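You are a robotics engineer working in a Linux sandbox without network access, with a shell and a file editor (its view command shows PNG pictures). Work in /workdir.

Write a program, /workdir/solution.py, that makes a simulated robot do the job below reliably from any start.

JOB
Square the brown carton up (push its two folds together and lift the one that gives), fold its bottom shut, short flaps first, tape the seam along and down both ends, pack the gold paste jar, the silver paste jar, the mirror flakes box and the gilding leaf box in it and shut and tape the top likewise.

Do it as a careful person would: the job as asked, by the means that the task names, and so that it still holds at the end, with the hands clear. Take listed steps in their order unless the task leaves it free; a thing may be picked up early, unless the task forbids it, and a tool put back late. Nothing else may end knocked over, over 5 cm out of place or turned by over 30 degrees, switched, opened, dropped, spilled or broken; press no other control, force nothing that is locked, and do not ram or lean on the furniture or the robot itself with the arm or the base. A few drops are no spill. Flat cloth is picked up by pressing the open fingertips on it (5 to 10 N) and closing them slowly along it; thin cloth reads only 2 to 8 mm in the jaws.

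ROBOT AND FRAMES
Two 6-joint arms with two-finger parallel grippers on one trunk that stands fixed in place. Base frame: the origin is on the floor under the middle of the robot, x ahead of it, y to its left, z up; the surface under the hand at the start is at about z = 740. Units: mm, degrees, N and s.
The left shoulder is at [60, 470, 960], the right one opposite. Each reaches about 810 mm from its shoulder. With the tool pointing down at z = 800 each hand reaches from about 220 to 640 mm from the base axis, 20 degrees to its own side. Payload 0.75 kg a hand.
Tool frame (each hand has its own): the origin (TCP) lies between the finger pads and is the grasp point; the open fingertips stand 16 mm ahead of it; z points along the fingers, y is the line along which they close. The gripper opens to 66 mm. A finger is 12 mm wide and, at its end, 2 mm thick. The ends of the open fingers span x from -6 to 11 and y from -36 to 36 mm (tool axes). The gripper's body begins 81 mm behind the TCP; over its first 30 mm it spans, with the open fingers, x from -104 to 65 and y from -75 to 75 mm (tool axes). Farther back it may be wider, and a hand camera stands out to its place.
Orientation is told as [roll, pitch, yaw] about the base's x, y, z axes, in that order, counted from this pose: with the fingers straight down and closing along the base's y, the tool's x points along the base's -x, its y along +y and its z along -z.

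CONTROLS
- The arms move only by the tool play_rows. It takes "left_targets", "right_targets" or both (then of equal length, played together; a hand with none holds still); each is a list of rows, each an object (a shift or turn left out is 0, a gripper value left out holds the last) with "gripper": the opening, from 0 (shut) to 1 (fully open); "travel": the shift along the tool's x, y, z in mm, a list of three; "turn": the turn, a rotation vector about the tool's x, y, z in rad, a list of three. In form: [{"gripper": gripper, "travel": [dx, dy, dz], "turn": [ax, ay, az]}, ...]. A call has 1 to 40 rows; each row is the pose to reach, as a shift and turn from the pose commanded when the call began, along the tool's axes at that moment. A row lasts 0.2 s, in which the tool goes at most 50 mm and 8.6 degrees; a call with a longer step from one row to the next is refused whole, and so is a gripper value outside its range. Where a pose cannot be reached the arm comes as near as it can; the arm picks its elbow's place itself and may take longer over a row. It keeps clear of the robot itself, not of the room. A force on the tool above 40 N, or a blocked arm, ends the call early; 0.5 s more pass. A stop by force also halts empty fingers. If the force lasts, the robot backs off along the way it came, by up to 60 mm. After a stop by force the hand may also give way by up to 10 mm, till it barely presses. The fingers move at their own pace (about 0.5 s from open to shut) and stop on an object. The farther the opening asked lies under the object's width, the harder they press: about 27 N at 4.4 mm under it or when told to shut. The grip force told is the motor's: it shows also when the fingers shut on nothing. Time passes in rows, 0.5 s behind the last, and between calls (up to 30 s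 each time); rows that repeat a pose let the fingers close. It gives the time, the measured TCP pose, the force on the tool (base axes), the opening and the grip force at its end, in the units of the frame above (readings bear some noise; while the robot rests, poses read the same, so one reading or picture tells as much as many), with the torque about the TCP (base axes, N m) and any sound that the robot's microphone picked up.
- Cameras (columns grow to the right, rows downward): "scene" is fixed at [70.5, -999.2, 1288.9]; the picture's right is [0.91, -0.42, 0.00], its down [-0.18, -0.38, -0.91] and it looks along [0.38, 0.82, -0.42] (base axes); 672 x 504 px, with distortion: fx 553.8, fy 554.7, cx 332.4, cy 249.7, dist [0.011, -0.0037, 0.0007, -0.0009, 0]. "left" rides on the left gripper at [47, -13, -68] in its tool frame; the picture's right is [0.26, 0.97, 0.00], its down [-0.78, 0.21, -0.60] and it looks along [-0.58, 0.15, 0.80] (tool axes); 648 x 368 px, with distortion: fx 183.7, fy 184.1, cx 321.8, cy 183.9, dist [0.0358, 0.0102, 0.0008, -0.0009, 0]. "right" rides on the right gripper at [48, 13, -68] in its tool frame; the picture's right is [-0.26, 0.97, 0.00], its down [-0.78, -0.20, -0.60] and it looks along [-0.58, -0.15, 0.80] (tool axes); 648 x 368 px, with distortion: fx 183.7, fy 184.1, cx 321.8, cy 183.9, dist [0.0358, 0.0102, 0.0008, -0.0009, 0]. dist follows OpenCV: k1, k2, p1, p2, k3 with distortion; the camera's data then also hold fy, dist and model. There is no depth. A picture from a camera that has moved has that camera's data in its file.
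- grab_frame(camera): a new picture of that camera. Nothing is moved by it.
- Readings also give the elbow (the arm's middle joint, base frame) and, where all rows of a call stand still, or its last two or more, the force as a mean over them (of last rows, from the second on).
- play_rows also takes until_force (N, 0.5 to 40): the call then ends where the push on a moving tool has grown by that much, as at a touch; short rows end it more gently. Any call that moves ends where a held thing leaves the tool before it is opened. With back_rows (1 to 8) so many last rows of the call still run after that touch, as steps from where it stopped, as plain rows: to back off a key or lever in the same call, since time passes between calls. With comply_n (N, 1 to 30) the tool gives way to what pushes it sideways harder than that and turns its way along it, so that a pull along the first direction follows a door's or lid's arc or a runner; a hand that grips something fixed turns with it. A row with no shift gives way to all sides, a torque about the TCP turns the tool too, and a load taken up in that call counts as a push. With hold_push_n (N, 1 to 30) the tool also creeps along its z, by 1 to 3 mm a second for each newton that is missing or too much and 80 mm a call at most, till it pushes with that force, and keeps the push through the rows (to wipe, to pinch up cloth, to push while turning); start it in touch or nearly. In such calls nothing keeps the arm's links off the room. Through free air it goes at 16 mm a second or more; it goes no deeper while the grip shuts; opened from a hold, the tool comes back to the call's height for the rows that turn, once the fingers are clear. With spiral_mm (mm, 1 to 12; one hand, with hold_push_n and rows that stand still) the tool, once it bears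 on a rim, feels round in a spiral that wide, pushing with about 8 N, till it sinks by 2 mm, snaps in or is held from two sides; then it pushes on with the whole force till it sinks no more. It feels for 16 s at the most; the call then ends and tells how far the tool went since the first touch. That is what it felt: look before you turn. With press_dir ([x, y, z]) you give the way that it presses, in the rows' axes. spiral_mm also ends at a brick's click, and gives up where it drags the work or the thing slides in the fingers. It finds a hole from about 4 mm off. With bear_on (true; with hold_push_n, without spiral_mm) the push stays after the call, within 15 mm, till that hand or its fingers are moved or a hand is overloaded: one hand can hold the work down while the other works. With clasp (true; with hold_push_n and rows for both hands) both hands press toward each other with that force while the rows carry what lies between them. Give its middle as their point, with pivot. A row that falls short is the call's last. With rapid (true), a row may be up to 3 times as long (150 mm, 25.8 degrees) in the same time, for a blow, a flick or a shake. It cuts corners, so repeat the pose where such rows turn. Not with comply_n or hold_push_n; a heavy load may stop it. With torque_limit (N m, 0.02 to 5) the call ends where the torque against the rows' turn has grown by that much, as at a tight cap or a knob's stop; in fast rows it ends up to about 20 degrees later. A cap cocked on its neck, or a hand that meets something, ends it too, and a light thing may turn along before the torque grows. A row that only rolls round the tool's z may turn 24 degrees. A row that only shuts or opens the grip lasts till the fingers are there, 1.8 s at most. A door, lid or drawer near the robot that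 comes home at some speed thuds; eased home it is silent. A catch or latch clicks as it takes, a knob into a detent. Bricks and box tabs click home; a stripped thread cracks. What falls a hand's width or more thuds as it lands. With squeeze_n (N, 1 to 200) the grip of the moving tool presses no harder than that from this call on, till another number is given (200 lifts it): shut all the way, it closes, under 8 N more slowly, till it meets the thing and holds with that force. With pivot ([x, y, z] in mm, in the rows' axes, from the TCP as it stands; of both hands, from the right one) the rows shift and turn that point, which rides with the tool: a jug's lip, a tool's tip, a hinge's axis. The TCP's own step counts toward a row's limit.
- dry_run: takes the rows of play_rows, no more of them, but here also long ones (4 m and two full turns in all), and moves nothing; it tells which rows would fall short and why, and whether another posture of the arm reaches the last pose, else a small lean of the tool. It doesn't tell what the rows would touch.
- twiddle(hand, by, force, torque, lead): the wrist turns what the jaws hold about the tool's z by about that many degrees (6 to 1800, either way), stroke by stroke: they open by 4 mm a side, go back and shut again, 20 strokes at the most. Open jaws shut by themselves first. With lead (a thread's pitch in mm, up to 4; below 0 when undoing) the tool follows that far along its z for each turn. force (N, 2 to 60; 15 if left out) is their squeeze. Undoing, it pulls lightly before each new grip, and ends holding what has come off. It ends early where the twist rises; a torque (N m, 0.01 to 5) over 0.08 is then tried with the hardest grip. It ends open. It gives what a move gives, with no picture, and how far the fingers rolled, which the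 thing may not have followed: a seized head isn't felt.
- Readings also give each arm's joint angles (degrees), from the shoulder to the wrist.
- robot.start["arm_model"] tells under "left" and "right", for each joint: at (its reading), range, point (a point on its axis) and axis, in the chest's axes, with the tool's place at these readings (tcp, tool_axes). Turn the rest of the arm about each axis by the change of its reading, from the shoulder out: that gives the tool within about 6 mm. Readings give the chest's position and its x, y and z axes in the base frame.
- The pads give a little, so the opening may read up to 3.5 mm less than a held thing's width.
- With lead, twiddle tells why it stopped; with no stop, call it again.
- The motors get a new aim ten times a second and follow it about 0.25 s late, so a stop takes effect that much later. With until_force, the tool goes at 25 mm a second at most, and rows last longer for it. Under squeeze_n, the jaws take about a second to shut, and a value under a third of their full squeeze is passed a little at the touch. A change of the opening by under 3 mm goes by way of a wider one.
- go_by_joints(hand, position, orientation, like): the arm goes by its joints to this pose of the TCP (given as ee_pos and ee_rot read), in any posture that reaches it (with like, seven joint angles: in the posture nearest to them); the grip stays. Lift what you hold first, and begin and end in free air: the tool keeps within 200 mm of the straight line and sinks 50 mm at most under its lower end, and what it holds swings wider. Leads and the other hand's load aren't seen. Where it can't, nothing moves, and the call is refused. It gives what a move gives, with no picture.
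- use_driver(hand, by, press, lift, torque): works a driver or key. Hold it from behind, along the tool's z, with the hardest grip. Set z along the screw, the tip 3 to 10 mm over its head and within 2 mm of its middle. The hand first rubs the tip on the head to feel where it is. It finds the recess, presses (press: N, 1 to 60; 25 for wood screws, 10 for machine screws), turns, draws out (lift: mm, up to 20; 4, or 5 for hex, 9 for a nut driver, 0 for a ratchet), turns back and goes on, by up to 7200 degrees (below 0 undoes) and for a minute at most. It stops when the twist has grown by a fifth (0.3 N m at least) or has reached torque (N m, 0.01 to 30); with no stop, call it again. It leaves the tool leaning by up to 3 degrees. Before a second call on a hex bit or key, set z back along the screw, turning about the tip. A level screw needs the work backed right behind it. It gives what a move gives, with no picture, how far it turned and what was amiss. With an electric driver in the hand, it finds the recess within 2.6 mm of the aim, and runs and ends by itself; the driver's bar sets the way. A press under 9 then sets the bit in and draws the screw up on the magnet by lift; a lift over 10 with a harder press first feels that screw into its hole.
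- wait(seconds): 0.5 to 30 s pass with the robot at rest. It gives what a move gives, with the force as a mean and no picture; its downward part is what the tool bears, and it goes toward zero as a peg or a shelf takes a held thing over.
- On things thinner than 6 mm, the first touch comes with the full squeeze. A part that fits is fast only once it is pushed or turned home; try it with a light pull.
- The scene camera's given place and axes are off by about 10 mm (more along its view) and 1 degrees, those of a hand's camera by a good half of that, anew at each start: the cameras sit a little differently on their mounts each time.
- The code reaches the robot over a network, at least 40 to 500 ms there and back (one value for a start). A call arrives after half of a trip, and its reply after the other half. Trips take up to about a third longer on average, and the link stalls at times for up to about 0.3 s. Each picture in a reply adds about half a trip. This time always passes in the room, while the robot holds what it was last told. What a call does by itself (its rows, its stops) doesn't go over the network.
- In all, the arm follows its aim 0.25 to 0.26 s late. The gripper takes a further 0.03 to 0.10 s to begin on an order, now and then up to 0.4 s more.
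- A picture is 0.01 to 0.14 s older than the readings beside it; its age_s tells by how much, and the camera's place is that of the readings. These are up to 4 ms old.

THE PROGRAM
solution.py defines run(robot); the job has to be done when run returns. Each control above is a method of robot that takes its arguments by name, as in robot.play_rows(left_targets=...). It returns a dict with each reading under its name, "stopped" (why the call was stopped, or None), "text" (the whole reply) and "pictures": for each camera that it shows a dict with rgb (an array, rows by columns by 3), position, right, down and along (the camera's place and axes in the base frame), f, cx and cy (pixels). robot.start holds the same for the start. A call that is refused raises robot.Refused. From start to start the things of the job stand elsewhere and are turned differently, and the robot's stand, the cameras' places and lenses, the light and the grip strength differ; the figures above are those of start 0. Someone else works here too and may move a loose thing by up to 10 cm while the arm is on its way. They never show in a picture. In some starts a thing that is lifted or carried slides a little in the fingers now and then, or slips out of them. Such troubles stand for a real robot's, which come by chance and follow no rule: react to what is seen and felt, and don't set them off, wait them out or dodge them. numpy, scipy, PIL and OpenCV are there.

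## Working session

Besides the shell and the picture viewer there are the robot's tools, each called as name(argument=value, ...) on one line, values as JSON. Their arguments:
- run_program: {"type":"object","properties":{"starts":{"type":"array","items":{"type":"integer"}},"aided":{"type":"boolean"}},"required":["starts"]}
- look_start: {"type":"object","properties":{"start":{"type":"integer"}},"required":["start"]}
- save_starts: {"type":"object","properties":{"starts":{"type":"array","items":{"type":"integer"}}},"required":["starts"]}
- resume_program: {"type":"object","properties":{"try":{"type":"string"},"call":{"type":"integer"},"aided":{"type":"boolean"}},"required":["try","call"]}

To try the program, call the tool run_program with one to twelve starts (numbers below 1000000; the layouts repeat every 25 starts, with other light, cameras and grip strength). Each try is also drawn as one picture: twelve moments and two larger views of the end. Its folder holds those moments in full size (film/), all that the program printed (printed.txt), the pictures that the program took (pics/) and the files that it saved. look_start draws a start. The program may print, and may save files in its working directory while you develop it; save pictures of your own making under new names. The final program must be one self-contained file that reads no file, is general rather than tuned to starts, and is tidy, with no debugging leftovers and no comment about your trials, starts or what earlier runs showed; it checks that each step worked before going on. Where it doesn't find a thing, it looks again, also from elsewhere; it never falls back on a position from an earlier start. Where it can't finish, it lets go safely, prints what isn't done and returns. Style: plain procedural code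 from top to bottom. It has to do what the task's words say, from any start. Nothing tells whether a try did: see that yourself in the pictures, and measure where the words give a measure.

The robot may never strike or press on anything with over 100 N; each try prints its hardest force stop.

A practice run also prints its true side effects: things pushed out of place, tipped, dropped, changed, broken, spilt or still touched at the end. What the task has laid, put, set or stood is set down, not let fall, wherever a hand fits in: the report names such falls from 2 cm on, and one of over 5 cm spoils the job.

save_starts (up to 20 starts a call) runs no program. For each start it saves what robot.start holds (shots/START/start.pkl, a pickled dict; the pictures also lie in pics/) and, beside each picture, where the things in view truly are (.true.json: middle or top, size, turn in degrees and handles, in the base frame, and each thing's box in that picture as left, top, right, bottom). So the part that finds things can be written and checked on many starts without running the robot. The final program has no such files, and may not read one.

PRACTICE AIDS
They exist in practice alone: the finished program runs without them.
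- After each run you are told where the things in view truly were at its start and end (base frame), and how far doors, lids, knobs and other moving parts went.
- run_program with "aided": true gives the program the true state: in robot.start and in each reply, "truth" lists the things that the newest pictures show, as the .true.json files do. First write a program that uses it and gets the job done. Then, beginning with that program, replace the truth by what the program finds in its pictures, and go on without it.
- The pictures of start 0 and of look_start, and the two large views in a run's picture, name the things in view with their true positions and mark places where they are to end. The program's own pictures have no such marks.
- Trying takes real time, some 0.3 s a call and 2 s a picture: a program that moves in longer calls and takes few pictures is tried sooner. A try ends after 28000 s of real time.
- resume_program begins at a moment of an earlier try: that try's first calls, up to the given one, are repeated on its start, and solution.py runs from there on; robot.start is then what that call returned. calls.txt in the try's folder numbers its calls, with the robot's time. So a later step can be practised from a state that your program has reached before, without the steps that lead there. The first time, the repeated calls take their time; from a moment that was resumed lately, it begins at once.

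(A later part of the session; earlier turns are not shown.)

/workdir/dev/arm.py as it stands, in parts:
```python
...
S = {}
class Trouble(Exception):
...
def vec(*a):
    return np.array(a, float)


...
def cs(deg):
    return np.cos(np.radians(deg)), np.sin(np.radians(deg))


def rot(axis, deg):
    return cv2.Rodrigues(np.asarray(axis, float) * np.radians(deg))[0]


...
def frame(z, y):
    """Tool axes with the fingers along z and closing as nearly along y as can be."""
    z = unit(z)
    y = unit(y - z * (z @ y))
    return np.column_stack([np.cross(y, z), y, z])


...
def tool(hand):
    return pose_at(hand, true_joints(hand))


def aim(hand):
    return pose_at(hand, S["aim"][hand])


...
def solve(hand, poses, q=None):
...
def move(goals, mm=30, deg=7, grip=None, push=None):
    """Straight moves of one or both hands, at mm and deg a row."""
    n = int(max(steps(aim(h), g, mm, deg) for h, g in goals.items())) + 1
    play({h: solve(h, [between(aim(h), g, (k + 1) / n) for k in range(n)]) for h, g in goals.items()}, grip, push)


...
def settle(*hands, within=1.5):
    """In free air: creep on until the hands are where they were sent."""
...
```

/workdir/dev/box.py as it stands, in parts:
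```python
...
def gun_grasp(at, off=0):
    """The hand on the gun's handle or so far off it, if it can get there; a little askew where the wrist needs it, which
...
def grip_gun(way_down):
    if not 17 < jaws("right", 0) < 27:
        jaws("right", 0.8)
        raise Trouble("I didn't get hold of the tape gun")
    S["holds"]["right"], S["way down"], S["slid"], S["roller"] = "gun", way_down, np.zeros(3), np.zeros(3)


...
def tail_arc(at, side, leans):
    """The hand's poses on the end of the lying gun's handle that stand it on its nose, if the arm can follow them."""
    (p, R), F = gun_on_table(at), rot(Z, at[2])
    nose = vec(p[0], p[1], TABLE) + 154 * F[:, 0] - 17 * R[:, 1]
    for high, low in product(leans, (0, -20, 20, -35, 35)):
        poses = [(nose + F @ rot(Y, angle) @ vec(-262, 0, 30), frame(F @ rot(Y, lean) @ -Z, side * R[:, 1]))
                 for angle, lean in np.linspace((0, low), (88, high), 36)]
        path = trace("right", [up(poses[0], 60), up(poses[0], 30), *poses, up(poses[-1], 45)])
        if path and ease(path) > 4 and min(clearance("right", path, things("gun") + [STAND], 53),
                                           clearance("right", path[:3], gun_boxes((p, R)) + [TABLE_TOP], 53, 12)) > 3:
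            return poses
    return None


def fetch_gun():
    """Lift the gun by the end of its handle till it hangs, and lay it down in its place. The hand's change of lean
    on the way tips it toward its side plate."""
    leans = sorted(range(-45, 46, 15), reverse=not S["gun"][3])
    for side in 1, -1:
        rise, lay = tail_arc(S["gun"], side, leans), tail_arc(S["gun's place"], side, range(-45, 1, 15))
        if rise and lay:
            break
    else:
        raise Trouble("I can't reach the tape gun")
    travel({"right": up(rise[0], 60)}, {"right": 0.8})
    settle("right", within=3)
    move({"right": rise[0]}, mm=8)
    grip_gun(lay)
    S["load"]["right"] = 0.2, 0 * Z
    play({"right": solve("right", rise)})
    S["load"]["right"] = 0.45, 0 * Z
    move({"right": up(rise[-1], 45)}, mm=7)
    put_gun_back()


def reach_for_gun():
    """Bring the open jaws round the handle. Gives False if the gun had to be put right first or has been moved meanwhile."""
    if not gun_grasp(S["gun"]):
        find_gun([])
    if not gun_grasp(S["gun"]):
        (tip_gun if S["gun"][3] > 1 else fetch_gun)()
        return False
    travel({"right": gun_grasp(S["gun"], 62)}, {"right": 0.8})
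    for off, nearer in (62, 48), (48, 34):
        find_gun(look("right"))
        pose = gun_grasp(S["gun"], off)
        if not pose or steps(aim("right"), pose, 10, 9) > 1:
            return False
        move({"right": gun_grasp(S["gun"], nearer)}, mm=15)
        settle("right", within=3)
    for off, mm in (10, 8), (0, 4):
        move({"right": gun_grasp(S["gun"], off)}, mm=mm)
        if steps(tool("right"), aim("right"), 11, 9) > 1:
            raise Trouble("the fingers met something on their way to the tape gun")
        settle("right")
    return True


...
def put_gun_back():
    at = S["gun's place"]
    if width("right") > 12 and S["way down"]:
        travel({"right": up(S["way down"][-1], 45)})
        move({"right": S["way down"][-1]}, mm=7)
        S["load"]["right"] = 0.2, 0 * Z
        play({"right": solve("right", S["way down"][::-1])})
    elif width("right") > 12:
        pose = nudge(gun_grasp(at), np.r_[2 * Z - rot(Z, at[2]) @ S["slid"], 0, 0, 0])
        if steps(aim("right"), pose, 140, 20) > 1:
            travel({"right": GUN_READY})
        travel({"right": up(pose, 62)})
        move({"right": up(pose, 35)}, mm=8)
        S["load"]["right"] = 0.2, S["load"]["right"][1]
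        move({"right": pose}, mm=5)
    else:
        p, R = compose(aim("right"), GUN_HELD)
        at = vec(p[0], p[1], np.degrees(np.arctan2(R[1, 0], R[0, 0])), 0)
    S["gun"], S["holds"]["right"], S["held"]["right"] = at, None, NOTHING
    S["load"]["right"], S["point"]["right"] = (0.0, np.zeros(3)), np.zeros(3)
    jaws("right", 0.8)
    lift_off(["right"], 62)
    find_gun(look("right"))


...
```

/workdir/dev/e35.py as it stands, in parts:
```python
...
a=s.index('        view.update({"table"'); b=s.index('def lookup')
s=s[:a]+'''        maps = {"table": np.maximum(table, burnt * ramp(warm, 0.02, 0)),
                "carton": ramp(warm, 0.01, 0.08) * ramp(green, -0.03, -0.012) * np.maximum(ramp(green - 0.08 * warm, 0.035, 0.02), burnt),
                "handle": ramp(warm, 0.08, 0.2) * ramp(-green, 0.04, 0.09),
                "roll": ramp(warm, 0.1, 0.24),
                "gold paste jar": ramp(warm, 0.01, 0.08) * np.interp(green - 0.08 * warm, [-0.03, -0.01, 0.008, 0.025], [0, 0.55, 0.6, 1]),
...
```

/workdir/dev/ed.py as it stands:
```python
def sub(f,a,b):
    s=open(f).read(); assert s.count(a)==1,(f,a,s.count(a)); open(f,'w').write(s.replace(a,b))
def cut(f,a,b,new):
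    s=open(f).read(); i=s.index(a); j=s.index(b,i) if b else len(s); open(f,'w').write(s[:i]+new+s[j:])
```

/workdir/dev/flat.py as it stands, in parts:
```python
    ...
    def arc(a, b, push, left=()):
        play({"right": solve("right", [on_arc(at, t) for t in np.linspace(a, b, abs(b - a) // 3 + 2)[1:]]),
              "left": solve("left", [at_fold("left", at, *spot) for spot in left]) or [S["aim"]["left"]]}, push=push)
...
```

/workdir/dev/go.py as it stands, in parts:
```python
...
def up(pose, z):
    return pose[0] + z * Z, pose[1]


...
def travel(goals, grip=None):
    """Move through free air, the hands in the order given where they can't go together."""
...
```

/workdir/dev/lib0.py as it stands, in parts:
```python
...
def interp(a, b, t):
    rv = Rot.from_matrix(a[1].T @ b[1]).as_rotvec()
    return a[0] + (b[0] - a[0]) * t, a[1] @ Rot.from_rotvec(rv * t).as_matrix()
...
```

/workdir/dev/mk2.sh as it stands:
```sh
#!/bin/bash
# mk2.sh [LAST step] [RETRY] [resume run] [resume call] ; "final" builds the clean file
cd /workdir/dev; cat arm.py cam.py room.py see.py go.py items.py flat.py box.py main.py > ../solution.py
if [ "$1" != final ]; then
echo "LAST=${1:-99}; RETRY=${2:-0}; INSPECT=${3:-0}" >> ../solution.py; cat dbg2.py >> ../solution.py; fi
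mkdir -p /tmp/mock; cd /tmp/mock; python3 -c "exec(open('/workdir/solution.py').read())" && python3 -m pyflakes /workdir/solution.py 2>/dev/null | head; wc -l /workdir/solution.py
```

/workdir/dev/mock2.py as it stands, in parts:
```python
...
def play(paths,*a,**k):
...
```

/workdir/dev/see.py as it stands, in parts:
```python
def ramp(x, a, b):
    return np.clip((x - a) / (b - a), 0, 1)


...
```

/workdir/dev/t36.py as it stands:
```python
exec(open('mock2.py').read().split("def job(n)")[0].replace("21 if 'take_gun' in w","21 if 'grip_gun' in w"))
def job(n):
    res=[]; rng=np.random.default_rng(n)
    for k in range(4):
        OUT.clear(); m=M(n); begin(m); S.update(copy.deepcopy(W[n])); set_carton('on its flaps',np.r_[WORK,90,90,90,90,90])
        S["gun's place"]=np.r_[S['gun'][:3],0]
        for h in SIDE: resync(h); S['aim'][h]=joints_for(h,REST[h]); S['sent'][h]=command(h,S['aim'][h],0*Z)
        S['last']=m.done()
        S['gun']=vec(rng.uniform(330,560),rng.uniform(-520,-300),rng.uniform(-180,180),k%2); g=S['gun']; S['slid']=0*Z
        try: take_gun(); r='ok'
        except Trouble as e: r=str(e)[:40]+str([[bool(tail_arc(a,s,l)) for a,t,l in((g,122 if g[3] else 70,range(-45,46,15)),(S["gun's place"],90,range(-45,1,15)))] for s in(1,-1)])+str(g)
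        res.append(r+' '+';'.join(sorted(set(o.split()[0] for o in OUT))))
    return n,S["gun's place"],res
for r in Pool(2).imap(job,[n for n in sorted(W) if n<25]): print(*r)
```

resume_program(try="077_start438", call=271, aided=true)

```text
start 438: the program ran to its end; ended at 695 s after 84 calls; force stops 1, the hardest at 40 N; side effects: none; picture: runs/078_start438/film.png
truly, at the start (base frame, mm): brown carton middle [405.0, -110.0, 742.0], turned -90.0 degrees; gold paste jar middle [586.0, 137.0, 758.0], turned 128.0 degrees; brown carton inside top [365.0, -110.0, 813.0], turned -90.0 degrees; silver paste jar middle [299.0, 128.0, 758.0], turned -148.0 degrees; mirror flakes box middle [461.0, 40.0, 757.0], turned 99.0 degrees; gilding leaf box middle [434.0, 200.0, 754.0], turned -126.0 degrees; brown carton left bottom flap middle [328.0, -80.0, 748.0], turned to 0.0 degrees (shut 90.0, open 0.0); brown carton front bottom flap middle [324.0, -110.0, 742.0], turned to 0.0 degrees (shut 90.0, open 0.0); brown carton left wall middle [405.0, -80.0, 748.0], turned to 2.0 degrees (shut 90.0, open 0.0); brown carton back bottom flap middle [324.0, -250.0, 751.0], turned to 0.0 degrees (shut 90.0, open 0.0); brown carton back wall middle [405.0, -250.0, 751.0], turned to 178.0 degrees (shut 90.0, open 0.0); brown carton left top flap middle [482.0, -80.0, 748.0], turned to 0.0 degrees (shut 90.0, open 0.0); brown carton front top flap middle [486.0, -110.0, 742.0], turned to 0.0 degrees (shut 90.0, open 0.0); brown carton back top flap middle [486.0, -250.0, 751.0], turned to 0.0 degrees (shut 90.0, open 0.0); red tape gun middle [439.0, -476.0, 769.0], turned 10.0 degrees
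truly, at the end (base frame, mm): brown carton middle [398.0, 39.0, 856.0], turned 167.0 degrees; gold paste jar middle [586.0, 137.0, 758.0], turned 128.0 degrees; brown carton inside top [382.0, -31.0, 896.0], turned 167.0 degrees; silver paste jar middle [299.0, 128.0, 758.0], turned -148.0 degrees; mirror flakes box middle [543.0, 226.0, 757.0], turned 153.0 degrees; gilding leaf box middle [452.0, 135.0, 754.0], turned -120.0 degrees; red tape gun middle [431.0, -480.0, 769.0], turned 11.0 degrees; mirror ring middle [424.0, -765.0, 744.0], turned -94.0 degrees; long ray middle [414.0, -903.0, 748.0], turned 93.0 degrees; brown carton front bottom flap middle [390.0, 4.0, 902.0], turned to 90.4 degrees (shut 90.0, open 0.0); long ray middle [475.0, -903.0, 748.0], turned 89.0 degrees; brown carton right bottom flap middle [317.0, -16.0, 897.0], turned to 92.4 degrees (shut 90.0, open 0.0); brown carton back wall middle [366.0, -101.0, 856.0], turned to 89.9 degrees (shut 90.0, open 0.0); brown carton back top flap middle [366.0, -101.0, 775.0], turned to 0.6 degrees (shut 90.0, open 0.0); brown carton right wall middle [282.0, -8.0, 856.0], turned to 90.1 degrees (shut 90.0, open 0.0); long ray middle [531.0, -903.0, 748.0], turned 92.0 degrees
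truly, parts that move: brown carton left bottom flap turns from 90 (shut) to 0 (open) degrees: 0 at the start, 0 to 153.8 on the way, 91.4 at the end; brown carton front bottom flap turns from 90 (shut) to 0 (open) degrees: 0 at the start, -0.1 to 90.4 on the way, 90.4 at the end; brown carton left wall turns from 90 (shut) to 0 (open) degrees: 2 at the start, 2 to 135 on the way, 90.1 at the end; brown carton back bottom flap turns from 90 (shut) to 0 (open) degrees: 0 at the start, -8.9 to 90.5 on the way, 90.3 at the end; brown carton back wall turns from 90 (shut) to 0 (open) degrees: 178 at the start, 45 to 178 on the way, 89.9 at the end; brown carton left top flap turns from 90 (shut) to 0 (open) degrees: 0 at the start, 0 to 0 on the way, 0 at the end; brown carton front top flap turns from 90 (shut) to 0 (open) degrees: 0 at the start, 0 to 2.4 on the way, 0.3 at the end; brown carton back top flap turns from 90 (shut) to 0 (open) degrees: 0 at the start, -1.2 to 0.6 on the way, 0.6 at the end
halt
```

```bash
cd /workdir/dev; grep -v ' gun \[.*sh0\.[0-3]' ../runs/078*/out.txt | cut -c1-200 | head -50; grep -E '^#(2[789].|30.|31.) ' ../runs/078_start438/trace.txt | sed -E 's/C\[[^]]*\] B:[^ ]* T:[^ ]*//' | cut -c1-170
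```

```text
resumed /workdir/runs/077_start438/out.txt
== #271 516s tape the bottom C[0 0 0 0 0 0] B:,,, T:,,, 
  #275 fit tape>find_carton:1087 w1 [390 -29 -12 90 90 90 87 85] sh0.93 err[-0.8  0.2  0.1 -0.1] B:91,92,90,90 T:0,-0,0,1
  #283 gun [494 -433 168 1] moved[-2 0 1 0] sh0.49 err[-1.  -0.7 -0.1]
  #283 gun [494 -432 168 1] moved[-6 3 0 0] sh0.49 err[-0.9 -0.6 -0.1]
#292 STOPPED tape>take>put_gun_back:1881 stopped in row 27 (right hand): the force on the tool passed its limit at 40 N (the readings are from after the stop); the commanded pose is now the measured o
#292 JOINTS tape>take>put_gun_back:1881 right [-10 -5 126 6 40 -29] [-10 17 134 -1 30 -20]
#293 JOINTS tape>take>put_gun_back:1881 right [-10 -5 126 6 40 -29] [-10 17 134 -1 30 -20]
TROUBLE Trouble('stopped in row 27 (right hand): the force on the tool passed its limit at 40 N (the readings are from after the stop); the commanded pose is now the measured one') [('tape_seam', 2012
#299 STOPPED get_>put_gun_back:1881 stopped in row 18 (right hand): the held thing left the tool; the commanded pose is now the measured one
#299 JOINTS get_>put_gun_back:1881 right [-8 -4 116 12 42 -26] [-10 17 134 -1 30 -20]
#300 JOINTS get_>put_gun_back:1881 right [-8 -4 116 11 42 -25] [-10 17 134 -1 30 -20]
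  #314 gun [503 -383 -34 1] moved[8 7 8 0] sh0.47 err[-0.8 -3.6  0.1]
  #314 gun [485 -396 128 3] moved[-10 4 2 0] sh0.40 err[-19.3 -15.8 162.1]
  #318 fit >find_carton:1087 w1 [390 -29 -12 89 90 90 85 84] sh0.87 err[-1.2  0.4  0.1 -0.4] B:91,92,90,90 T:,-0,0,1
== #318 621s tape the bottom C[391 -30 -13 90 116 0] B:91,92,90,90 T:,-0,0,1 
  #322 fit tape>find_carton:1087 w1 [390 -29 -12 90 90 90 85 85] sh0.85 err[-1.1  0.2  0.2 -0.2] B:91,92,90,90 T:,-0,0,1
  #326 gun [503 -380 -35 1] moved[0 3 -1 0] sh0.56 err[-1.1 -0.4 -0.5]
  #338 gun [450 -475 12 0] moved[2 5 1 0] sh0.65 err[1.5 2.6 0.7]
  #340 gun [445 -482 12 0] moved[-5 -8 0 0] sh0.60 err[-3.4 -5.1  0.9]
  #342 gun [446 -483 12 0] moved[1 0 0 0] sh0.50 err[-2.9 -5.5  0.7]
  #349 slid fit [8 3 1 5 13 -2] 0.53
  #349 slid [1 0 -34]  gun[2 2 0][0 2 1] roller[303 -413 -123]
  #355 gun [440 -483 12 0] moved[-8 -4 1 0] sh0.64 err[-3.6 -4.5  0.9]
== #355 694s turn it over C[391 -30 -13 90 116 0] B:,92,90, T:,,,1 
END C[391 -30 -13 90 116 0] B:,92,90, T:,,,1  real 263 calls 355 sim 694.4
#272 517s tape>find_carton:1084 L[301 125 1081]e[-3 0 -1]F[2 -2 -1]w65.5 q100 R[297 -177 1081]e[2 1 -1]F[5 5 1]w65.9 q108   
#276 522s tape>take>find:1025 L[311 369 1032]e[1 -1 2]F[5 -3 1]w65.5 q113 R[391 -406 1015]e[1 1 0]F[-1 0 2]w65.9 q113   
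#280 532s tape>take>find:1025 L[309 370 1031]e[-1 0 1]F[2 -2 0]w65.5 q113 R[409 -497 1015]e[0 0 1]F[-6 1 -2]w65.9 q110   
#284 545s tape>take_gun:1861 R[593 -468 829]e[-4 2 -1]F[-10 0 1]w52.9g0 q66   
#285 546s tape>take_gun:1861 R[597 -469 832]e[0 2 2]F[-12 0 -1]w52.9g0 q64   
#286 549s tape>take_gun:1861 R[599 -474 773]e[2 -3 3]F[3 -1 3]w52.9g0 q65   
#287 550s tape>take_gun:1861 R[599 -474 771]e[2 -3 1]F[-1 1 4]w22.1g22 q65   
#288 558s tape>take_gun:1861 R[324 -414 1004]e[4 0 1]F[8 1 -4]w21.8g22 q102  gun[29 -2 -64][160 3 -75] roller[-81 -426 -142]  
#289 560s tape>take_gun:1861 R[322 -414 1050]e[3 0 2]F[1 0 -9]w21.8g22 q96  gun[29 -2 -63][161 3 -75] roller[-84 -425 -95]  
#290 564s tape>take>put_gun_back:1878 R[625 -464 1049]e[2 -2 1]F[-9 1 -5]w21.8 q84  gun[53 -21 -33][0 -2 -15] roller[299 -269 -105]  
#291 566s tape>take>put_gun_back:1879 R[630 -464 1018]e[7 -1 15]F[3 0 10]w21.8 q89  gun[53 -24 -19][-5 -4 -12] roller[291 -283 -141]  
#292 572s tape>take>put_gun_back:1881 R[410 -513 918]e[65 3 148]F[-3 -1 3]w60.1 q126  gun[15 22 -50][-2 25 12] roller[164 -497 -225]  
#293 573s tape>take>put_gun_back:1881  gun[16 21 -50][-2 25 13] roller[166 -500 -225]  
#294 574s tape>take>put_gun_back:1881  gun[19 21 -48][-3 25 10] roller[162 -496 -224]  
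#295 576s >get_clear:2115 R[402 -518 997]e[3 -4 9]F[0 0 -1]w23.1 q119  gun[35 3 -55][-149 -1 29] roller[150 -548 -154]  
#296 578s >get_clear:2115 L[310 370 1099]e[0 0 -1]F[-3 3 -4]w65.5 q100  gun[40 -14 -47][-42 27 5] roller[101 -452 -170]  
#297 582s get_>put_gun_back:1878 R[621 -462 1043]e[-2 0 -5]F[-10 0 -5]w21.8 q86  gun[46 -21 -43][-11 -2 -14] roller[290 -275 -105]  
#298 584s get_>put_gun_back:1879 R[626 -460 1012]e[3 2 9]F[3 0 9]w21.8 q91  gun[47 -21 -30][2 -3 -15] roller[300 -267 -137]  
#299 588s get_>put_gun_back:1881 R[463 -494 972]e[117 23 202]F[-4 0 -2]w0.0 q116  gun[109 -121 -128][0 1 -1] roller[132 -288 -274]  
#300 589s get_>put_gun_back:1881  gun[110 -123 -129][0 1 -1] roller[133 -285 -275]  
#301 590s get_>put_gun_back:1881  gun[110 -123 -128][0 1 -1] roller[133 -285 -275]  
#302 592s >get_clear:2115 R[447 -496 1044]e[0 1 3]F[1 0 -5]w0.0 q110  gun[175 -124 -162][0 1 -1] roller[134 -284 -275]  
#303 594s >get_clear:2115 L[310 370 1167]e[0 0 -3]F[-4 3 -6]w65.5 q84  gun[176 -124 -162][0 1 -1] roller[134 -285 -275]  
#304 595s get_>put_gun_back:1895 R[447 -498 1045]e[0 -1 5]F[0 0 -2]w52.5 q109   
#305 597s get_>put_gun_back:1896 R[447 -498 1104]e[0 -1 1]F[-1 0 -4]w52.5 q98   
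#307 600s get_>put_>find:1025 L[312 370 1031]e[2 0 1]F[6 -2 2]w65.5 q113 R[328 -476 998]e[1 1 1]F[7 1 1]w65.5 q127   
#311 610s get_>put_>find:1025 L[312 371 1031]e[2 1 1]F[3 -1 0]w65.5 q113 R[317 -566 1014]e[0 -1 -1]F[-4 3 -4]w65.5 q123   
#315 621s >find_carton:1084 L[308 127 1085]e[4 2 3]F[-2 5 -3]w65.5 q99 R[299 -178 1083]e[4 1 1]F[-3 -5 -2]w65.5 q108   
#319 624s tape>find_carton:1084 L[307 125 1086]e[3 0 4]F[2 -2 3]w65.5 q99 R[299 -176 1084]e[4 2 2]F[-2 -3 -2]w65.5 q108   
```

```bash
cd /workdir/dev; ls ../runs/078_start438/film; grep -E '^#(32[7-9]|33.) ' ../runs/078_start438/trace.txt | sed -E 's/C\[[^]]*\] B:[^ ]* T:[^ ]*//' | cut -c1-170;  grep -E '^#(21[89]|22[0-7]|39[2-9]|40[0-3]) ' ../runs/076_start412/trace.txt | sed -E 's/C\[[^]]*\] B:[^ ]* T:[^ ]*//' | cut -c1-170
```

```text
00_0s.png
01_40s.png
02_92s.png
03_135s.png
04_195s.png
05_246s.png
06_343s.png
07_425s.png
08_523s.png
09_622s.png
10_629s.png
11_695s.png
#327 634s tape>take_gun:1861 R[425 -304 830]e[0 0 0]F[-5 -3 1]w52.5g0 q107   
#328 637s tape>take_gun:1861 R[424 -304 770]e[0 1 0]F[2 1 4]w52.5g0 q108   
#329 638s tape>take_gun:1861 R[424 -304 769]e[0 1 -1]F[3 0 8]w21.8g21 q108   
#330 646s tape>take_gun:1861 R[656 -466 1008]e[0 0 5]F[-12 -1 0]w21.6g22 q72  gun[1 2 -73][127 2 -125] roller[376 -337 -153]  
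#331 648s tape>take_gun:1861 R[656 -467 1044]e[0 -1 -4]F[1 0 -9]w21.8g22 q66  gun[-2 -17 -71][11 89 -33] roller[293 -442 -99]  
#332 655s tape>take>put_gun_back:1878 R[623 -460 1044]e[0 2 -3]F[11 0 -3]w21.8 q85  gun[48 -3 -40][-175 -1 34] roller[429 -358 -104]  
#333 657s tape>take>put_gun_back:1879 R[624 -461 1003]e[1 1 0]F[2 1 3]w21.8 q91  gun[45 -26 -56][-9 -3 -10] roller[314 -272 -148]  
#334 665s tape>take>put_gun_back:1881 R[348 -516 778]e[2 1 8]F[-10 2 24]w21.8 q134  gun[-42 -2 -62][64 -1 -168] roller[305 -411 -117]  
#335 666s tape>take>put_gun_back:1895 R[348 -516 777]e[3 1 7]F[-4 2 21]w21.8 q134   
#336 667s tape>take>put_gun_back:1895 R[346 -516 770]e[1 1 0]F[-6 1 3]w52.7 q134   
#337 668s tape>take>put_gun_back:1896 R[348 -517 831]e[3 -1 -1]F[-1 0 -4]w52.7 q132   
#339 676s tape>take_gun:1861 R[387 -505 817]e[0 0 0]F[1 0 2]w52.7g0 q150   
#218 418s >take_gun:1853 R[670 -388 832]e[0 2 1]F[-12 -2 1]w53.1g0 q51   
#219 420s >take_gun:1853 R[668 -390 770]e[-2 0 -1]F[-3 0 2]w53.1g0 q54   
#220 422s >take_gun:1853 R[668 -390 769]e[-2 -1 -2]F[-7 -1 3]w21.8g32 q54   
#221 430s >take_gun:1853 R[426 -214 1020]e[0 0 0]F[6 7 0]w21.5g33 q90  gun[-33 3 -92][110 3 -142] roller[13 -91 -149]  
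#222 432s >take_gun:1853 R[426 -213 1065]e[0 1 0]F[1 2 -8]w21.5g33 q84  gun[-32 1 -91][46 77 -101] roller[-85 -126 -59]  
#223 437s take>put_gun_back:1870 R[662 -491 1062]e[0 3 -3]F[-9 2 -6]w21.8 q69  gun[62 -26 -83][-12 -3 -9] roller[334 -338 -107]  
#224 439s take>put_gun_back:1871 R[662 -492 1020]e[0 3 0]F[2 1 0]w21.8 q76  gun[62 -27 -82][-11 -3 -9] roller[334 -338 -149]  
#225 447s take>put_gun_back:1873 R[375 -570 773]e[3 0 2]F[-4 2 1]w21.8 q126  gun[-63 0 -73][-72 2 164] roller[303 -487 -135]  
#226 449s take>put_gun_back:1887 R[375 -570 772]e[3 0 1]F[-2 0 2]w52.8 q126   
#227 451s take>put_gun_back:1888 R[372 -569 834]e[1 0 1]F[0 -1 -5]w52.8 q124   
#392 800s >take_gun:1853 R[663 -504 832]e[0 1 1]F[-9 2 1]w52.8g0 q49   
#393 802s >take_gun:1853 R[663 -505 772]e[0 0 1]F[2 0 2]w52.8g0 q51   
#394 804s >take_gun:1853 R[662 -505 771]e[0 0 0]F[-8 1 3]w21.8g33 q51   
#395 812s >take_gun:1853 R[489 -746 1019]e[2 3 -1]F[14 -5 1]w21.8g33 q48  gun[38 2 -76][-162 0 77] roller[148 -825 -143]  
#396 813s >take_gun:1853 R[489 -746 1019]e[2 2 -1]F[-2 1 -6]w21.8g32 q48  gun[38 2 -76][-162 0 77] roller[148 -826 -143]  
#397 815s >take_gun:1853 R[488 -748 1063]e[1 1 -2]F[-14 5 -10]w21.8g32 q34  gun[38 2 -77][-162 0 77] roller[148 -827 -99]  
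#398 816s take>put_gun_back:1870 R[488 -748 1064]e[1 1 -1]F[-4 0 -8]w21.8 q34  gun[39 2 -77][-162 1 77] roller[145 -828 -98]  
#399 821s take>put_gun_back:1870 R[663 -494 1064]e[0 1 -1]F[12 -1 -2]w21.8 q69  gun[67 -23 -42][-6 -2 -13] roller[298 -345 -107]  
#400 824s take>put_gun_back:1871 R[666 -492 1031]e[3 2 11]F[5 -1 11]w21.8 q75  gun[67 -19 -44][10 -2 -17] roller[324 -326 -133]  
#401 832s take>put_gun_back:1873 R[373 -571 774]e[2 -1 3]F[-7 2 10]w22.0 q126  gun[-57 0 -72][-67 1 167] roller[297 -490 -125]  
#402 834s take>put_gun_back:1887 R[373 -571 772]e[1 -1 1]F[-4 1 2]w52.8 q126   
#403 836s take>put_gun_back:1888 R[373 -570 833]e[1 0 0]F[-1 0 -4]w52.8 q124   
```

View /workdir/runs/078_start438/film.png

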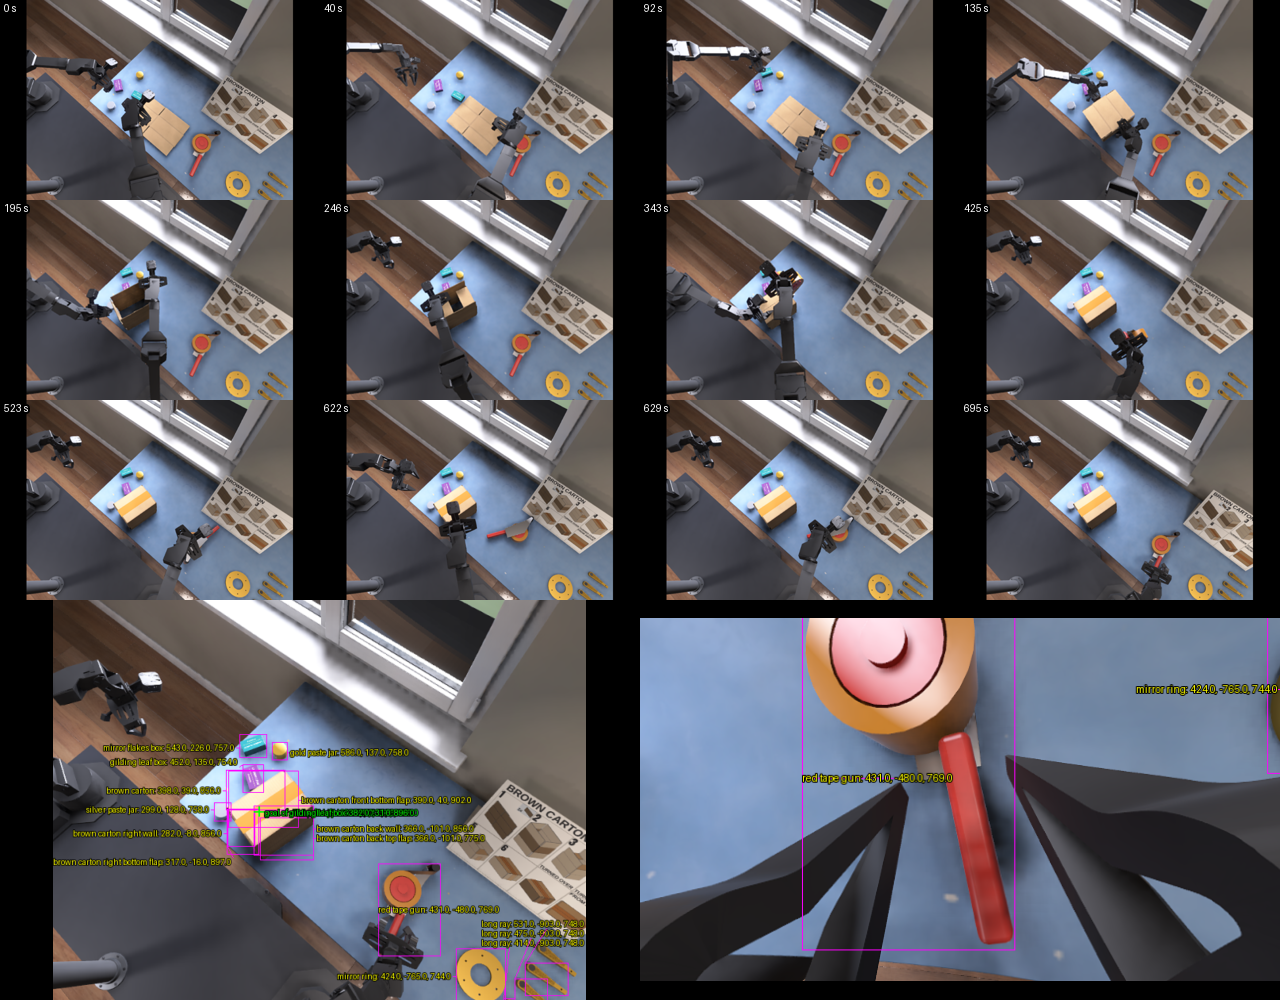

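```bash
cd /workdir/dev && cat > /tmp/e.py <<'EOF'
exec(open('ed.py').read())
sub('box.py','''        travel({"right": up(S["way down"][-1], 45)})
        move({"right": S["way down"][-1]}, mm=7)
        S["load"]["right"] = 0.2, 0 * Z
        play({"right": solve("right", S["way down"][::-1])})
''','''        lay_down(S["way down"])
''')
sub('box.py','''def fetch_gun():''','''def lay_down(arc):
    """Lower the hanging gun till its nose is felt to bear on the table, since it may have slid, and tip it down from there."""
    travel({"right": up(arc[-1], 45)})
    lags = []
    for high in range(30, -7, -6):
        move({"right": up(arc[-1], high)}, mm=5)
        lags.append(tool("right")[0][2] - aim("right")[0][2])
        if lags[-1] > lags[0] + 3:
            break
    S["load"]["right"] = 0.2, 0 * Z
    play({"right": solve("right", [up(arc[k], (high + lags[-1]) * ramp(k, 0, 18)) for k in range(len(arc) - 1, 0, -1)])})


def fetch_gun():''')
sub('box.py','''leans = sorted(range(-45, 46, 15), reverse=not S["gun"][3])''','''leans = vec(-15, 0, -30, 15, 30, 45, -45) * (-1 if S["gun"][3] else 1)''')
EOF
python3 /tmp/e.py; ./mk2.sh 4 1 0
```

```text
2297 /workdir/solution.py
```

resume_program(try="077_start438", call=271, aided=true)

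```text
start 438: the program ran to its end; ended at 686 s after 74 calls; force stops 1, the hardest at 40 N; side effects: kit gun on the floor; picture: runs/079_start438/film.png
truly, at the start (base frame, mm): brown carton middle [405.0, -110.0, 742.0], turned -90.0 degrees; gold paste jar middle [586.0, 137.0, 758.0], turned 128.0 degrees; brown carton inside top [365.0, -110.0, 813.0], turned -90.0 degrees; silver paste jar middle [299.0, 128.0, 758.0], turned -148.0 degrees; mirror flakes box middle [461.0, 40.0, 757.0], turned 99.0 degrees; gilding leaf box middle [434.0, 200.0, 754.0], turned -126.0 degrees; brown carton left bottom flap middle [328.0, -80.0, 748.0], turned to 0.0 degrees (shut 90.0, open 0.0); brown carton front bottom flap middle [324.0, -110.0, 742.0], turned to 0.0 degrees (shut 90.0, open 0.0); brown carton left wall middle [405.0, -80.0, 748.0], turned to 2.0 degrees (shut 90.0, open 0.0); brown carton back bottom flap middle [324.0, -250.0, 751.0], turned to 0.0 degrees (shut 90.0, open 0.0); brown carton back wall middle [405.0, -250.0, 751.0], turned to 178.0 degrees (shut 90.0, open 0.0); brown carton left top flap middle [482.0, -80.0, 748.0], turned to 0.0 degrees (shut 90.0, open 0.0); brown carton front top flap middle [486.0, -110.0, 742.0], turned to 0.0 degrees (shut 90.0, open 0.0); brown carton back top flap middle [486.0, -250.0, 751.0], turned to 0.0 degrees (shut 90.0, open 0.0); red tape gun middle [439.0, -476.0, 769.0], turned 10.0 degrees
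truly, at the end (base frame, mm): brown carton middle [398.0, 39.0, 856.0], turned 167.0 degrees; gold paste jar middle [586.0, 137.0, 758.0], turned 128.0 degrees; brown carton inside top [382.0, -31.0, 896.0], turned 167.0 degrees; silver paste jar middle [299.0, 128.0, 758.0], turned -148.0 degrees; mirror flakes box middle [543.0, 226.0, 757.0], turned 153.0 degrees; gilding leaf box middle [452.0, 135.0, 754.0], turned -120.0 degrees; brown carton back bottom flap middle [374.0, -66.0, 902.0], turned to 90.3 degrees (shut 90.0, open 0.0); brown carton right bottom flap middle [317.0, -16.0, 897.0], turned to 92.4 degrees (shut 90.0, open 0.0); brown carton front bottom flap middle [390.0, 4.0, 902.0], turned to 90.4 degrees (shut 90.0, open 0.0); brown carton back wall middle [366.0, -101.0, 856.0], turned to 89.9 degrees (shut 90.0, open 0.0); brown carton right wall middle [282.0, -8.0, 856.0], turned to 90.1 degrees (shut 90.0, open 0.0); brown carton left bottom flap middle [446.0, -46.0, 897.0], turned to 91.4 degrees (shut 90.0, open 0.0); brown carton left wall middle [481.0, -54.0, 856.0], turned to 90.1 degrees (shut 90.0, open 0.0); brown carton back top flap middle [366.0, -101.0, 775.0], turned to 0.6 degrees (shut 90.0, open 0.0); brown carton right top flap middle [282.0, -8.0, 779.0], turned to -0.0 degrees (shut 90.0, open 0.0); brown carton front top flap middle [398.0, 39.0, 775.0], turned to 0.3 degrees (shut 90.0, open 0.0)
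truly, parts that move: brown carton left bottom flap turns from 90 (shut) to 0 (open) degrees: 0 at the start, 0 to 91.4 on the way, 91.4 at the end; brown carton front bottom flap turns from 90 (shut) to 0 (open) degrees: 0 at the start, 0 to 90.4 on the way, 90.4 at the end; brown carton left wall turns from 90 (shut) to 0 (open) degrees: 2 at the start, 2 to 90.1 on the way, 90.1 at the end; brown carton back bottom flap turns from 90 (shut) to 0 (open) degrees: 0 at the start, 0 to 90.3 on the way, 90.3 at the end; brown carton back wall turns from 90 (shut) to 0 (open) degrees: 178 at the start, 89.9 to 178 on the way, 89.9 at the end; brown carton left top flap turns from 90 (shut) to 0 (open) degrees: 0 at the start, 0 to 0 on the way, 0 at the end; brown carton front top flap turns from 90 (shut) to 0 (open) degrees: 0 at the start, 0 to 0.3 on the way, 0.3 at the end; brown carton back top flap turns from 90 (shut) to 0 (open) degrees: 0 at the start, 0 to 0.6 on the way, 0.6 at the end
halt
```

```bash
cd /workdir/dev; grep -v ' gun \[.*sh0\.[0-3]' ../runs/079*/out.txt | cut -c1-200 | head -20; grep -E '^#(28[4-9]|29.|30.|31[0-5]) ' ../runs/079_start438/trace.txt | sed -E 's/C\[[^]]*\] B:[^ ]* T:[^ ]*//' | cut -c1-150; ls ../runs/079_start438/film; ls ../runs/079_start438/pics | head -40
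```

```text
resumed /workdir/runs/077_start438/out.txt
== #271 516s tape the bottom C[0 0 0 0 0 0] B:,,, T:,,, 
  #275 fit tape>find_carton:1087 w1 [390 -29 -12 90 90 90 86 84] sh0.95 err[-0.8  0.4  0.1 -0.3] B:91,92,90,90 T:,-0,0,1
  #283 gun [495 -432 168 1] moved[-2 0 1 0] sh0.57 err[-0.7 -0.3 -0.2]
#296 STOPPED tape>take>put_gun_back:1891 stopped in row 36 (right hand): the force on the tool passed its limit at 40 N (the readings are from after the stop); the commanded pose is now the measured o
TROUBLE Trouble('stopped in row 36 (right hand): the force on the tool passed its limit at 40 N (the readings are from after the stop); the commanded pose is now the measured one') [('tape_seam', 2022
  #341 fit >find_carton:1087 w1 [390 -29 -12 90 90 90 85 85] sh0.92 err[-0.9  0.3  0.2 -0.2] B:91,92,90,90 T:0,-0,0,1
== #341 683s tape the bottom C[391 -30 -13 90 116 0] B:91,92,90,90 T:0,-0,0,1 
  #345 fit tape>find_carton:1087 w1 [390 -29 -12 90 90 90 85 85] sh0.94 err[-0.8  0.2  0.1 -0.2] B:91,92,90,90 T:,-0,0,1
== #345 685s turn it over C[391 -30 -13 90 116 0] B:91,92,90,90 T:,-0,0,1 
END C[391 -30 -13 90 116 0] B:91,92,90,90 T:,-0,0,1  real 264 calls 345 sim 684.9
#284 537s tape>take_gun:1874 R[592 -468 830]e[-5 3 0]F[-10 0 1]w52.9g0 q66   
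#285 538s tape>take_gun:1874 R[598 -470 831]e[1 0 1]F[-11 0 -1]w52.9g0 q64   
#286 540s tape>take_gun:1874 R[600 -472 773]e[3 -1 3]F[3 -1 2]w52.9g0 q65   
#287 542s tape>take_gun:1874 R[600 -473 772]e[3 -2 2]F[-8 1 3]w22.1g21 q65   
#288 550s tape>take_gun:1874 R[325 -412 1005]e[5 1 2]F[7 2 -3]w21.8g21 q125  gun[50 -2 -28][-179 0 9] roller[-75 -422 -145]  
#289 552s tape>take_gun:1874 R[324 -412 1052]e[4 1 4]F[1 0 -9]w21.8g21 q118  gun[49 -3 -28][-179 -1 9] roller[-75 -423 -97]  
#290 557s tape>take>put_gun_back:1891 R[628 -463 1046]e[5 -1 -2]F[-10 1 -5]w22.1 q83  gun[50 -22 -30][-5 -2 -13] roller[294 -275 -107]  
#291 559s tape>take>put_gun_back:1891 R[629 -463 1033]e[6 -1 1]F[1 0 0]w21.8 q85  gun[50 -23 -26][5 -1 -13] roller[303 -273 -121]  
#292 560s tape>take>put_gun_back:1891 R[628 -463 1027]e[5 -1 0]F[0 0 1]w21.8 q86  gun[51 -24 -24][0 -2 -11] roller[296 -279 -130]  
#293 561s tape>take>put_gun_back:1891 R[628 -463 1020]e[5 -1 -1]F[0 -1 1]w21.8 q87  gun[50 -24 -22][0 -2 -12] roller[295 -279 -135]  
#294 562s tape>take>put_gun_back:1891 R[629 -463 1016]e[6 -1 1]F[1 0 1]w21.8 q88  gun[50 -24 -21][0 -2 -12] roller[295 -279 -141]  
#295 563s tape>take>put_gun_back:1891 R[631 -463 1015]e[8 -1 6]F[4 0 9]w21.8 q88  gun[50 -24 -19][-5 -3 -13] roller[289 -279 -139]  
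#296 571s tape>take>put_gun_back:1891 R[373 -521 813]e[26 -5 31]F[3 0 -3]w18.3 q132  gun[3 -34 43][0 -1 -2] roller[-101 -489 -229]  
#297 572s tape>take>put_gun_back:1891  gun[3 -34 43][0 -1 -2] roller[-101 -489 -229]  
#298 573s tape>take>put_gun_back:1891  gun[3 -34 43][0 -1 -2] roller[-100 -489 -229]  
#299 575s >get_clear:2125 R[369 -523 882]e[0 -1 -2]F[0 0 -10]w18.3 q129  gun[21 -31 39][12 26 -7] roller[-25 -455 -215]  
#300 577s >get_clear:2125 L[309 370 1100]e[-1 0 0]F[-5 2 -5]w65.5 q100  gun[24 -32 43][24 35 -10] roller[9 -450 -217]  
#301 581s get_>put_gun_back:1891 R[622 -462 1043]e[-1 0 -5]F[-9 0 -6]w18.3 q85  gun[23 -20 10][0 -1 -14] roller[256 -291 -84]  
#302 583s get_>put_gun_back:1891 R[624 -462 1030]e[1 1 -3]F[1 0 0]w18.3 q87  gun[23 -20 10][0 -2 -14] roller[258 -291 -97]  
#303 584s get_>put_gun_back:1891 R[624 -461 1025]e[1 1 -2]F[2 0 -1]w18.3 q88  gun[23 -22 10][6 -1 -12] roller[267 -291 -104]  
#304 585s get_>put_gun_back:1891 R[623 -461 1019]e[0 1 -2]F[2 1 1]w18.3 q89  gun[23 -20 10][-1 -2 -14] roller[256 -289 -107]  
#305 586s get_>put_gun_back:1891 R[623 -461 1013]e[0 1 -2]F[1 0 0]w18.3 q90  gun[22 -20 10][0 -2 -14] roller[257 -291 -114]  
#306 587s get_>put_gun_back:1891 R[624 -462 1006]e[1 0 -3]F[2 0 0]w18.3 q90  gun[23 -22 10][6 -1 -12] roller[267 -291 -123]  
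#307 589s get_>put_gun_back:1891 R[624 -461 1001]e[1 1 -2]F[1 -1 -1]w18.3 q91  gun[23 -21 9][6 -1 -12] roller[268 -291 -128]  
#308 590s get_>put_gun_back:1891 R[624 -461 994]e[1 1 -3]F[0 0 0]w18.3 q91  gun[23 -20 10][0 -1 -14] roller[258 -291 -133]  
#309 598s get_>put_gun_back:1891 R[361 -516 793]e[14 0 12]F[-5 4 27]w14.3 q133  gun[-3 -33 55][0 0 -1] roller[-122 -494 -231]  
#310 599s get_>put_gun_back:1905 R[361 -516 793]e[14 0 12]F[2 3 20]w14.3 q133   
#311 600s get_>put_gun_back:1905 R[360 -517 792]e[13 0 11]F[-6 3 24]w52.3 q133   
#312 601s get_>put_gun_back:1906 R[360 -517 792]e[13 0 11]F[2 2 20]w52.3 q133   
#313 602s get_>put_gun_back:1906 R[348 -516 843]e[1 0 0]F[0 0 -4]w52.3 q132   
#315 605s get_>put_>find:1025 L[309 368 1028]e[-1 -2 -2]F[2 0 3]w65.5 q114 R[346 -442 1015]e[1 1 0]F[0 0 -6]w65.9 q121   
00_515s.png
01_516s.png
02_523s.png
03_534s.png
04_563s.png
05_598s.png
06_617s.png
07_634s.png
08_650s.png
09_664s.png
10_686s.png
11_686s.png
312_scene.json
312_scene.png
314_right.json
314_right.png
315_left.json
315_left.png
316_scene.json
316_scene.png
318_right.json
318_right.png
319_left.json
319_left.png
320_scene.json
320_scene.png
322_right.json
322_right.png
323_left.json
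323_left.png
324_scene.json
324_scene.png
357_right.json
357_right.png
359_right.json
359_right.png
360_left.json
360_left.png
361_scene.json
361_scene.png
363_right.json
363_right.png
364_left.json
364_left.png
365_scene.json
365_scene.png
367_left.json
367_left.png
368_right.json
368_right.png
369_scene.json
369_scene.png
```

```bash
cd /workdir/runs/079_start438/film; python3 -c "
import cv2,numpy as np
o=[cv2.resize(cv2.imread(f)[200:504,250:600],None,fx=1.7,fy=1.7,interpolation=cv2.INTER_CUBIC) for f in('04_563s.png','05_598s.png')]
cv2.imwrite('/workdir/v/a.png',np.hstack(o))"
```

```text
(no output)
```

View /workdir/v/a.png

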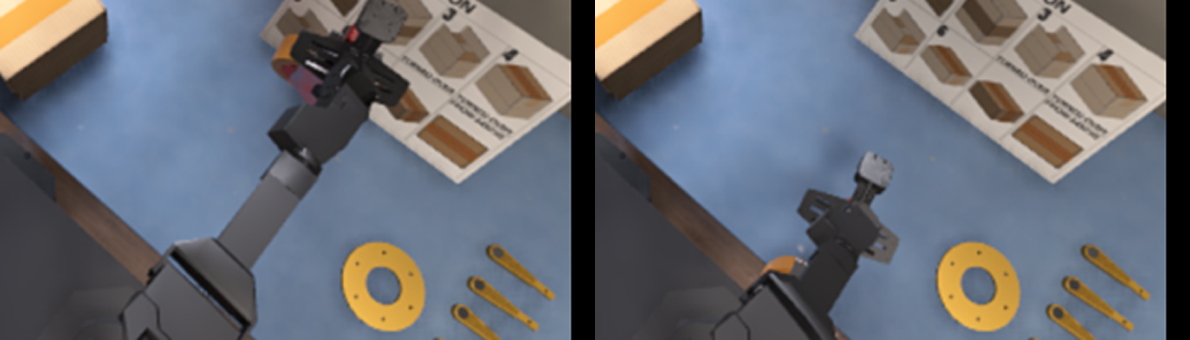

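```bash
cd /workdir/dev && cat > /tmp/e.py <<'EOF'
exec(open('ed.py').read())
cut('box.py','def lay_down','def reach_for_gun','''def lay_down(arc):
    """Lower the hanging gun till its nose is felt to bear lightly on the table, and keep it so while tipping the gun down."""
    travel({"right": up(arc[-1], 45)})
    S["load"]["right"], high = (0.2, 0 * Z), 30
    for k in np.minimum(np.arange(len(arc) + 5, 0, -1), len(arc) - 1):
        move({"right": up(arc[k], high * ramp(k, 0, 14))}, mm=8)
        high = max(-12, high + 0.8 * (tool("right")[0][2] - aim("right")[0][2] - 2))


def fetch_gun():
    """Lift the gun by the end of its handle till it hangs, and lay it down just short of its place. The hand's change
    of lean on the way tips it toward its side plate."""
    place, leans = S["gun's place"], vec(15, 0, 30, -15, 45, -30, -45) * (-1 if S["gun"][3] else 1)
    for short, side in product((50, 35, 20, 0), (1, -1)):
        to, nearer = (place - mm * vec(*cs(place[2]), 0, 0) for mm in (short, short + 12))
        rise = (not short or gun_grasp(nearer)) and tail_arc(S["gun"], side, leans)
        lay = rise and tail_arc(to, side, range(-45, 1, 15))
        if lay:
            break
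    else:
        raise Trouble("I can't reach the tape gun")
    travel({"right": up(rise[0], 60)}, {"right": 0.8})
    settle("right", within=3)
    move({"right": rise[0]}, mm=8)
    grip_gun(lay)
    S["load"]["right"] = 0.2, 0 * Z
    play({"right": solve("right", rise)})
    S["load"]["right"] = 0.45, 0 * Z
    move({"right": up(rise[-1], 45)}, mm=7)
    put_gun_back()


''')
sub('box.py','''frame(F @ rot(Y, lean) @ -Z, side * R[:, 1]))
                 for angle, lean in np.linspace((0, low), (88, high), 36)]''','''frame(F @ rot(Y, np.interp(angle, [0, 60], [low, high])) @ -Z, side * R[:, 1]))
                 for angle in np.linspace(0, 86, 36)]''')
EOF
python3 /tmp/e.py; sed -i "s/21 if 'take_gun' in w\",\"21 if 'grip_gun' in w/xx\",\"xx/" t36.py; timeout 400 python3 t36.py 2>&1 | grep -o "I can't[a-z ]*\|no clear way\|'ok\|Error.*" | sort | uniq -c; ./mk2.sh 4 1 0
```

```text
     99 'ok
      1 I can't reach the tape gun
2295 /workdir/solution.py
```

resume_program(try="077_start438", call=271, aided=true)

```text
start 438: the program ran to its end; ended at 620 s after 78 calls; force stops 0; side effects: none; picture: runs/080_start438/film.png
truly, at the start (base frame, mm): brown carton middle [405.0, -110.0, 742.0], turned -90.0 degrees; gold paste jar middle [586.0, 137.0, 758.0], turned 128.0 degrees; brown carton inside top [365.0, -110.0, 813.0], turned -90.0 degrees; silver paste jar middle [299.0, 128.0, 758.0], turned -148.0 degrees; mirror flakes box middle [461.0, 40.0, 757.0], turned 99.0 degrees; gilding leaf box middle [434.0, 200.0, 754.0], turned -126.0 degrees; brown carton left bottom flap middle [328.0, -80.0, 748.0], turned to 0.0 degrees (shut 90.0, open 0.0); brown carton front bottom flap middle [324.0, -110.0, 742.0],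 turned to 0.0 degrees (shut 90.0, open 0.0); brown carton left wall middle [405.0, -80.0, 748.0], turned to 2.0 degrees (shut 90.0, open 0.0); brown carton back bottom flap middle [324.0, -250.0, 751.0], turned to 0.0 degrees (shut 90.0, open 0.0); brown carton back wall middle [405.0, -250.0, 751.0], turned to 178.0 degrees (shut 90.0, open 0.0); brown carton left top flap middle [482.0, -80.0, 748.0], turned to 0.0 degrees (shut 90.0, open 0.0); brown carton front top flap middle [486.0, -110.0, 742.0], turned to 0.0 degrees (shut 90.0, open 0.0); brown carton back top flap middle [486.0, -250.0, 751.0], turned to 0.0 degrees (shut 90.0, open 0.0); red tape gun middle [439.0, -476.0, 769.0], turned 10.0 degrees
truly, at the end (base frame, mm): brown carton middle [398.0, 39.0, 856.0], turned 167.0 degrees; gold paste jar middle [586.0, 137.0, 758.0], turned 128.0 degrees; brown carton inside top [382.0, -31.0, 896.0], turned 167.0 degrees; silver paste jar middle [299.0, 128.0, 758.0], turned -148.0 degrees; mirror flakes box middle [543.0, 226.0, 757.0], turned 153.0 degrees; gilding leaf box middle [452.0, 135.0, 754.0], turned -120.0 degrees; red tape gun middle [433.0, -481.0, 769.0], turned 11.0 degrees; mirror ring middle [430.0, -745.0, 744.0], turned -90.0 degrees; carton leaflet middle [754.0, -551.0, 873.0], turned -91.0 degrees; long ray middle [414.0, -903.0, 748.0], turned 93.0 degrees; brown carton front bottom flap middle [390.0, 4.0, 902.0], turned to 90.4 degrees (shut 90.0, open 0.0); long ray middle [475.0, -903.0, 748.0], turned 89.0 degrees; brown carton right bottom flap middle [317.0, -16.0, 897.0], turned to 92.4 degrees (shut 90.0, open 0.0); brown carton back wall middle [366.0, -101.0, 856.0], turned to 89.9 degrees (shut 90.0, open 0.0);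 brown carton back top flap middle [366.0, -101.0, 775.0], turned to 0.6 degrees (shut 90.0, open 0.0); brown carton right wall middle [282.0, -8.0, 856.0], turned to 90.1 degrees (shut 90.0, open 0.0)
truly, parts that move: brown carton left bottom flap turns from 90 (shut) to 0 (open) degrees: 0 at the start, 0 to 91.4 on the way, 91.4 at the end; brown carton front bottom flap turns from 90 (shut) to 0 (open) degrees: 0 at the start, 0 to 90.4 on the way, 90.4 at the end; brown carton left wall turns from 90 (shut) to 0 (open) degrees: 2 at the start, 2 to 90.1 on the way, 90.1 at the end; brown carton back bottom flap turns from 90 (shut) to 0 (open) degrees: 0 at the start, 0 to 90.3 on the way, 90.3 at the end; brown carton back wall turns from 90 (shut) to 0 (open) degrees: 178 at the start, 89.9 to 178 on the way, 89.9 at the end; brown carton left top flap turns from 90 (shut) to 0 (open) degrees: 0 at the start, 0 to 0 on the way, 0 at the end; brown carton front top flap turns from 90 (shut) to 0 (open) degrees: 0 at the start, 0 to 0.3 on the way, 0.3 at the end; brown carton back top flap turns from 90 (shut) to 0 (open) degrees: 0 at the start, 0 to 0.6 on the way, 0.6 at the end
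halt
```

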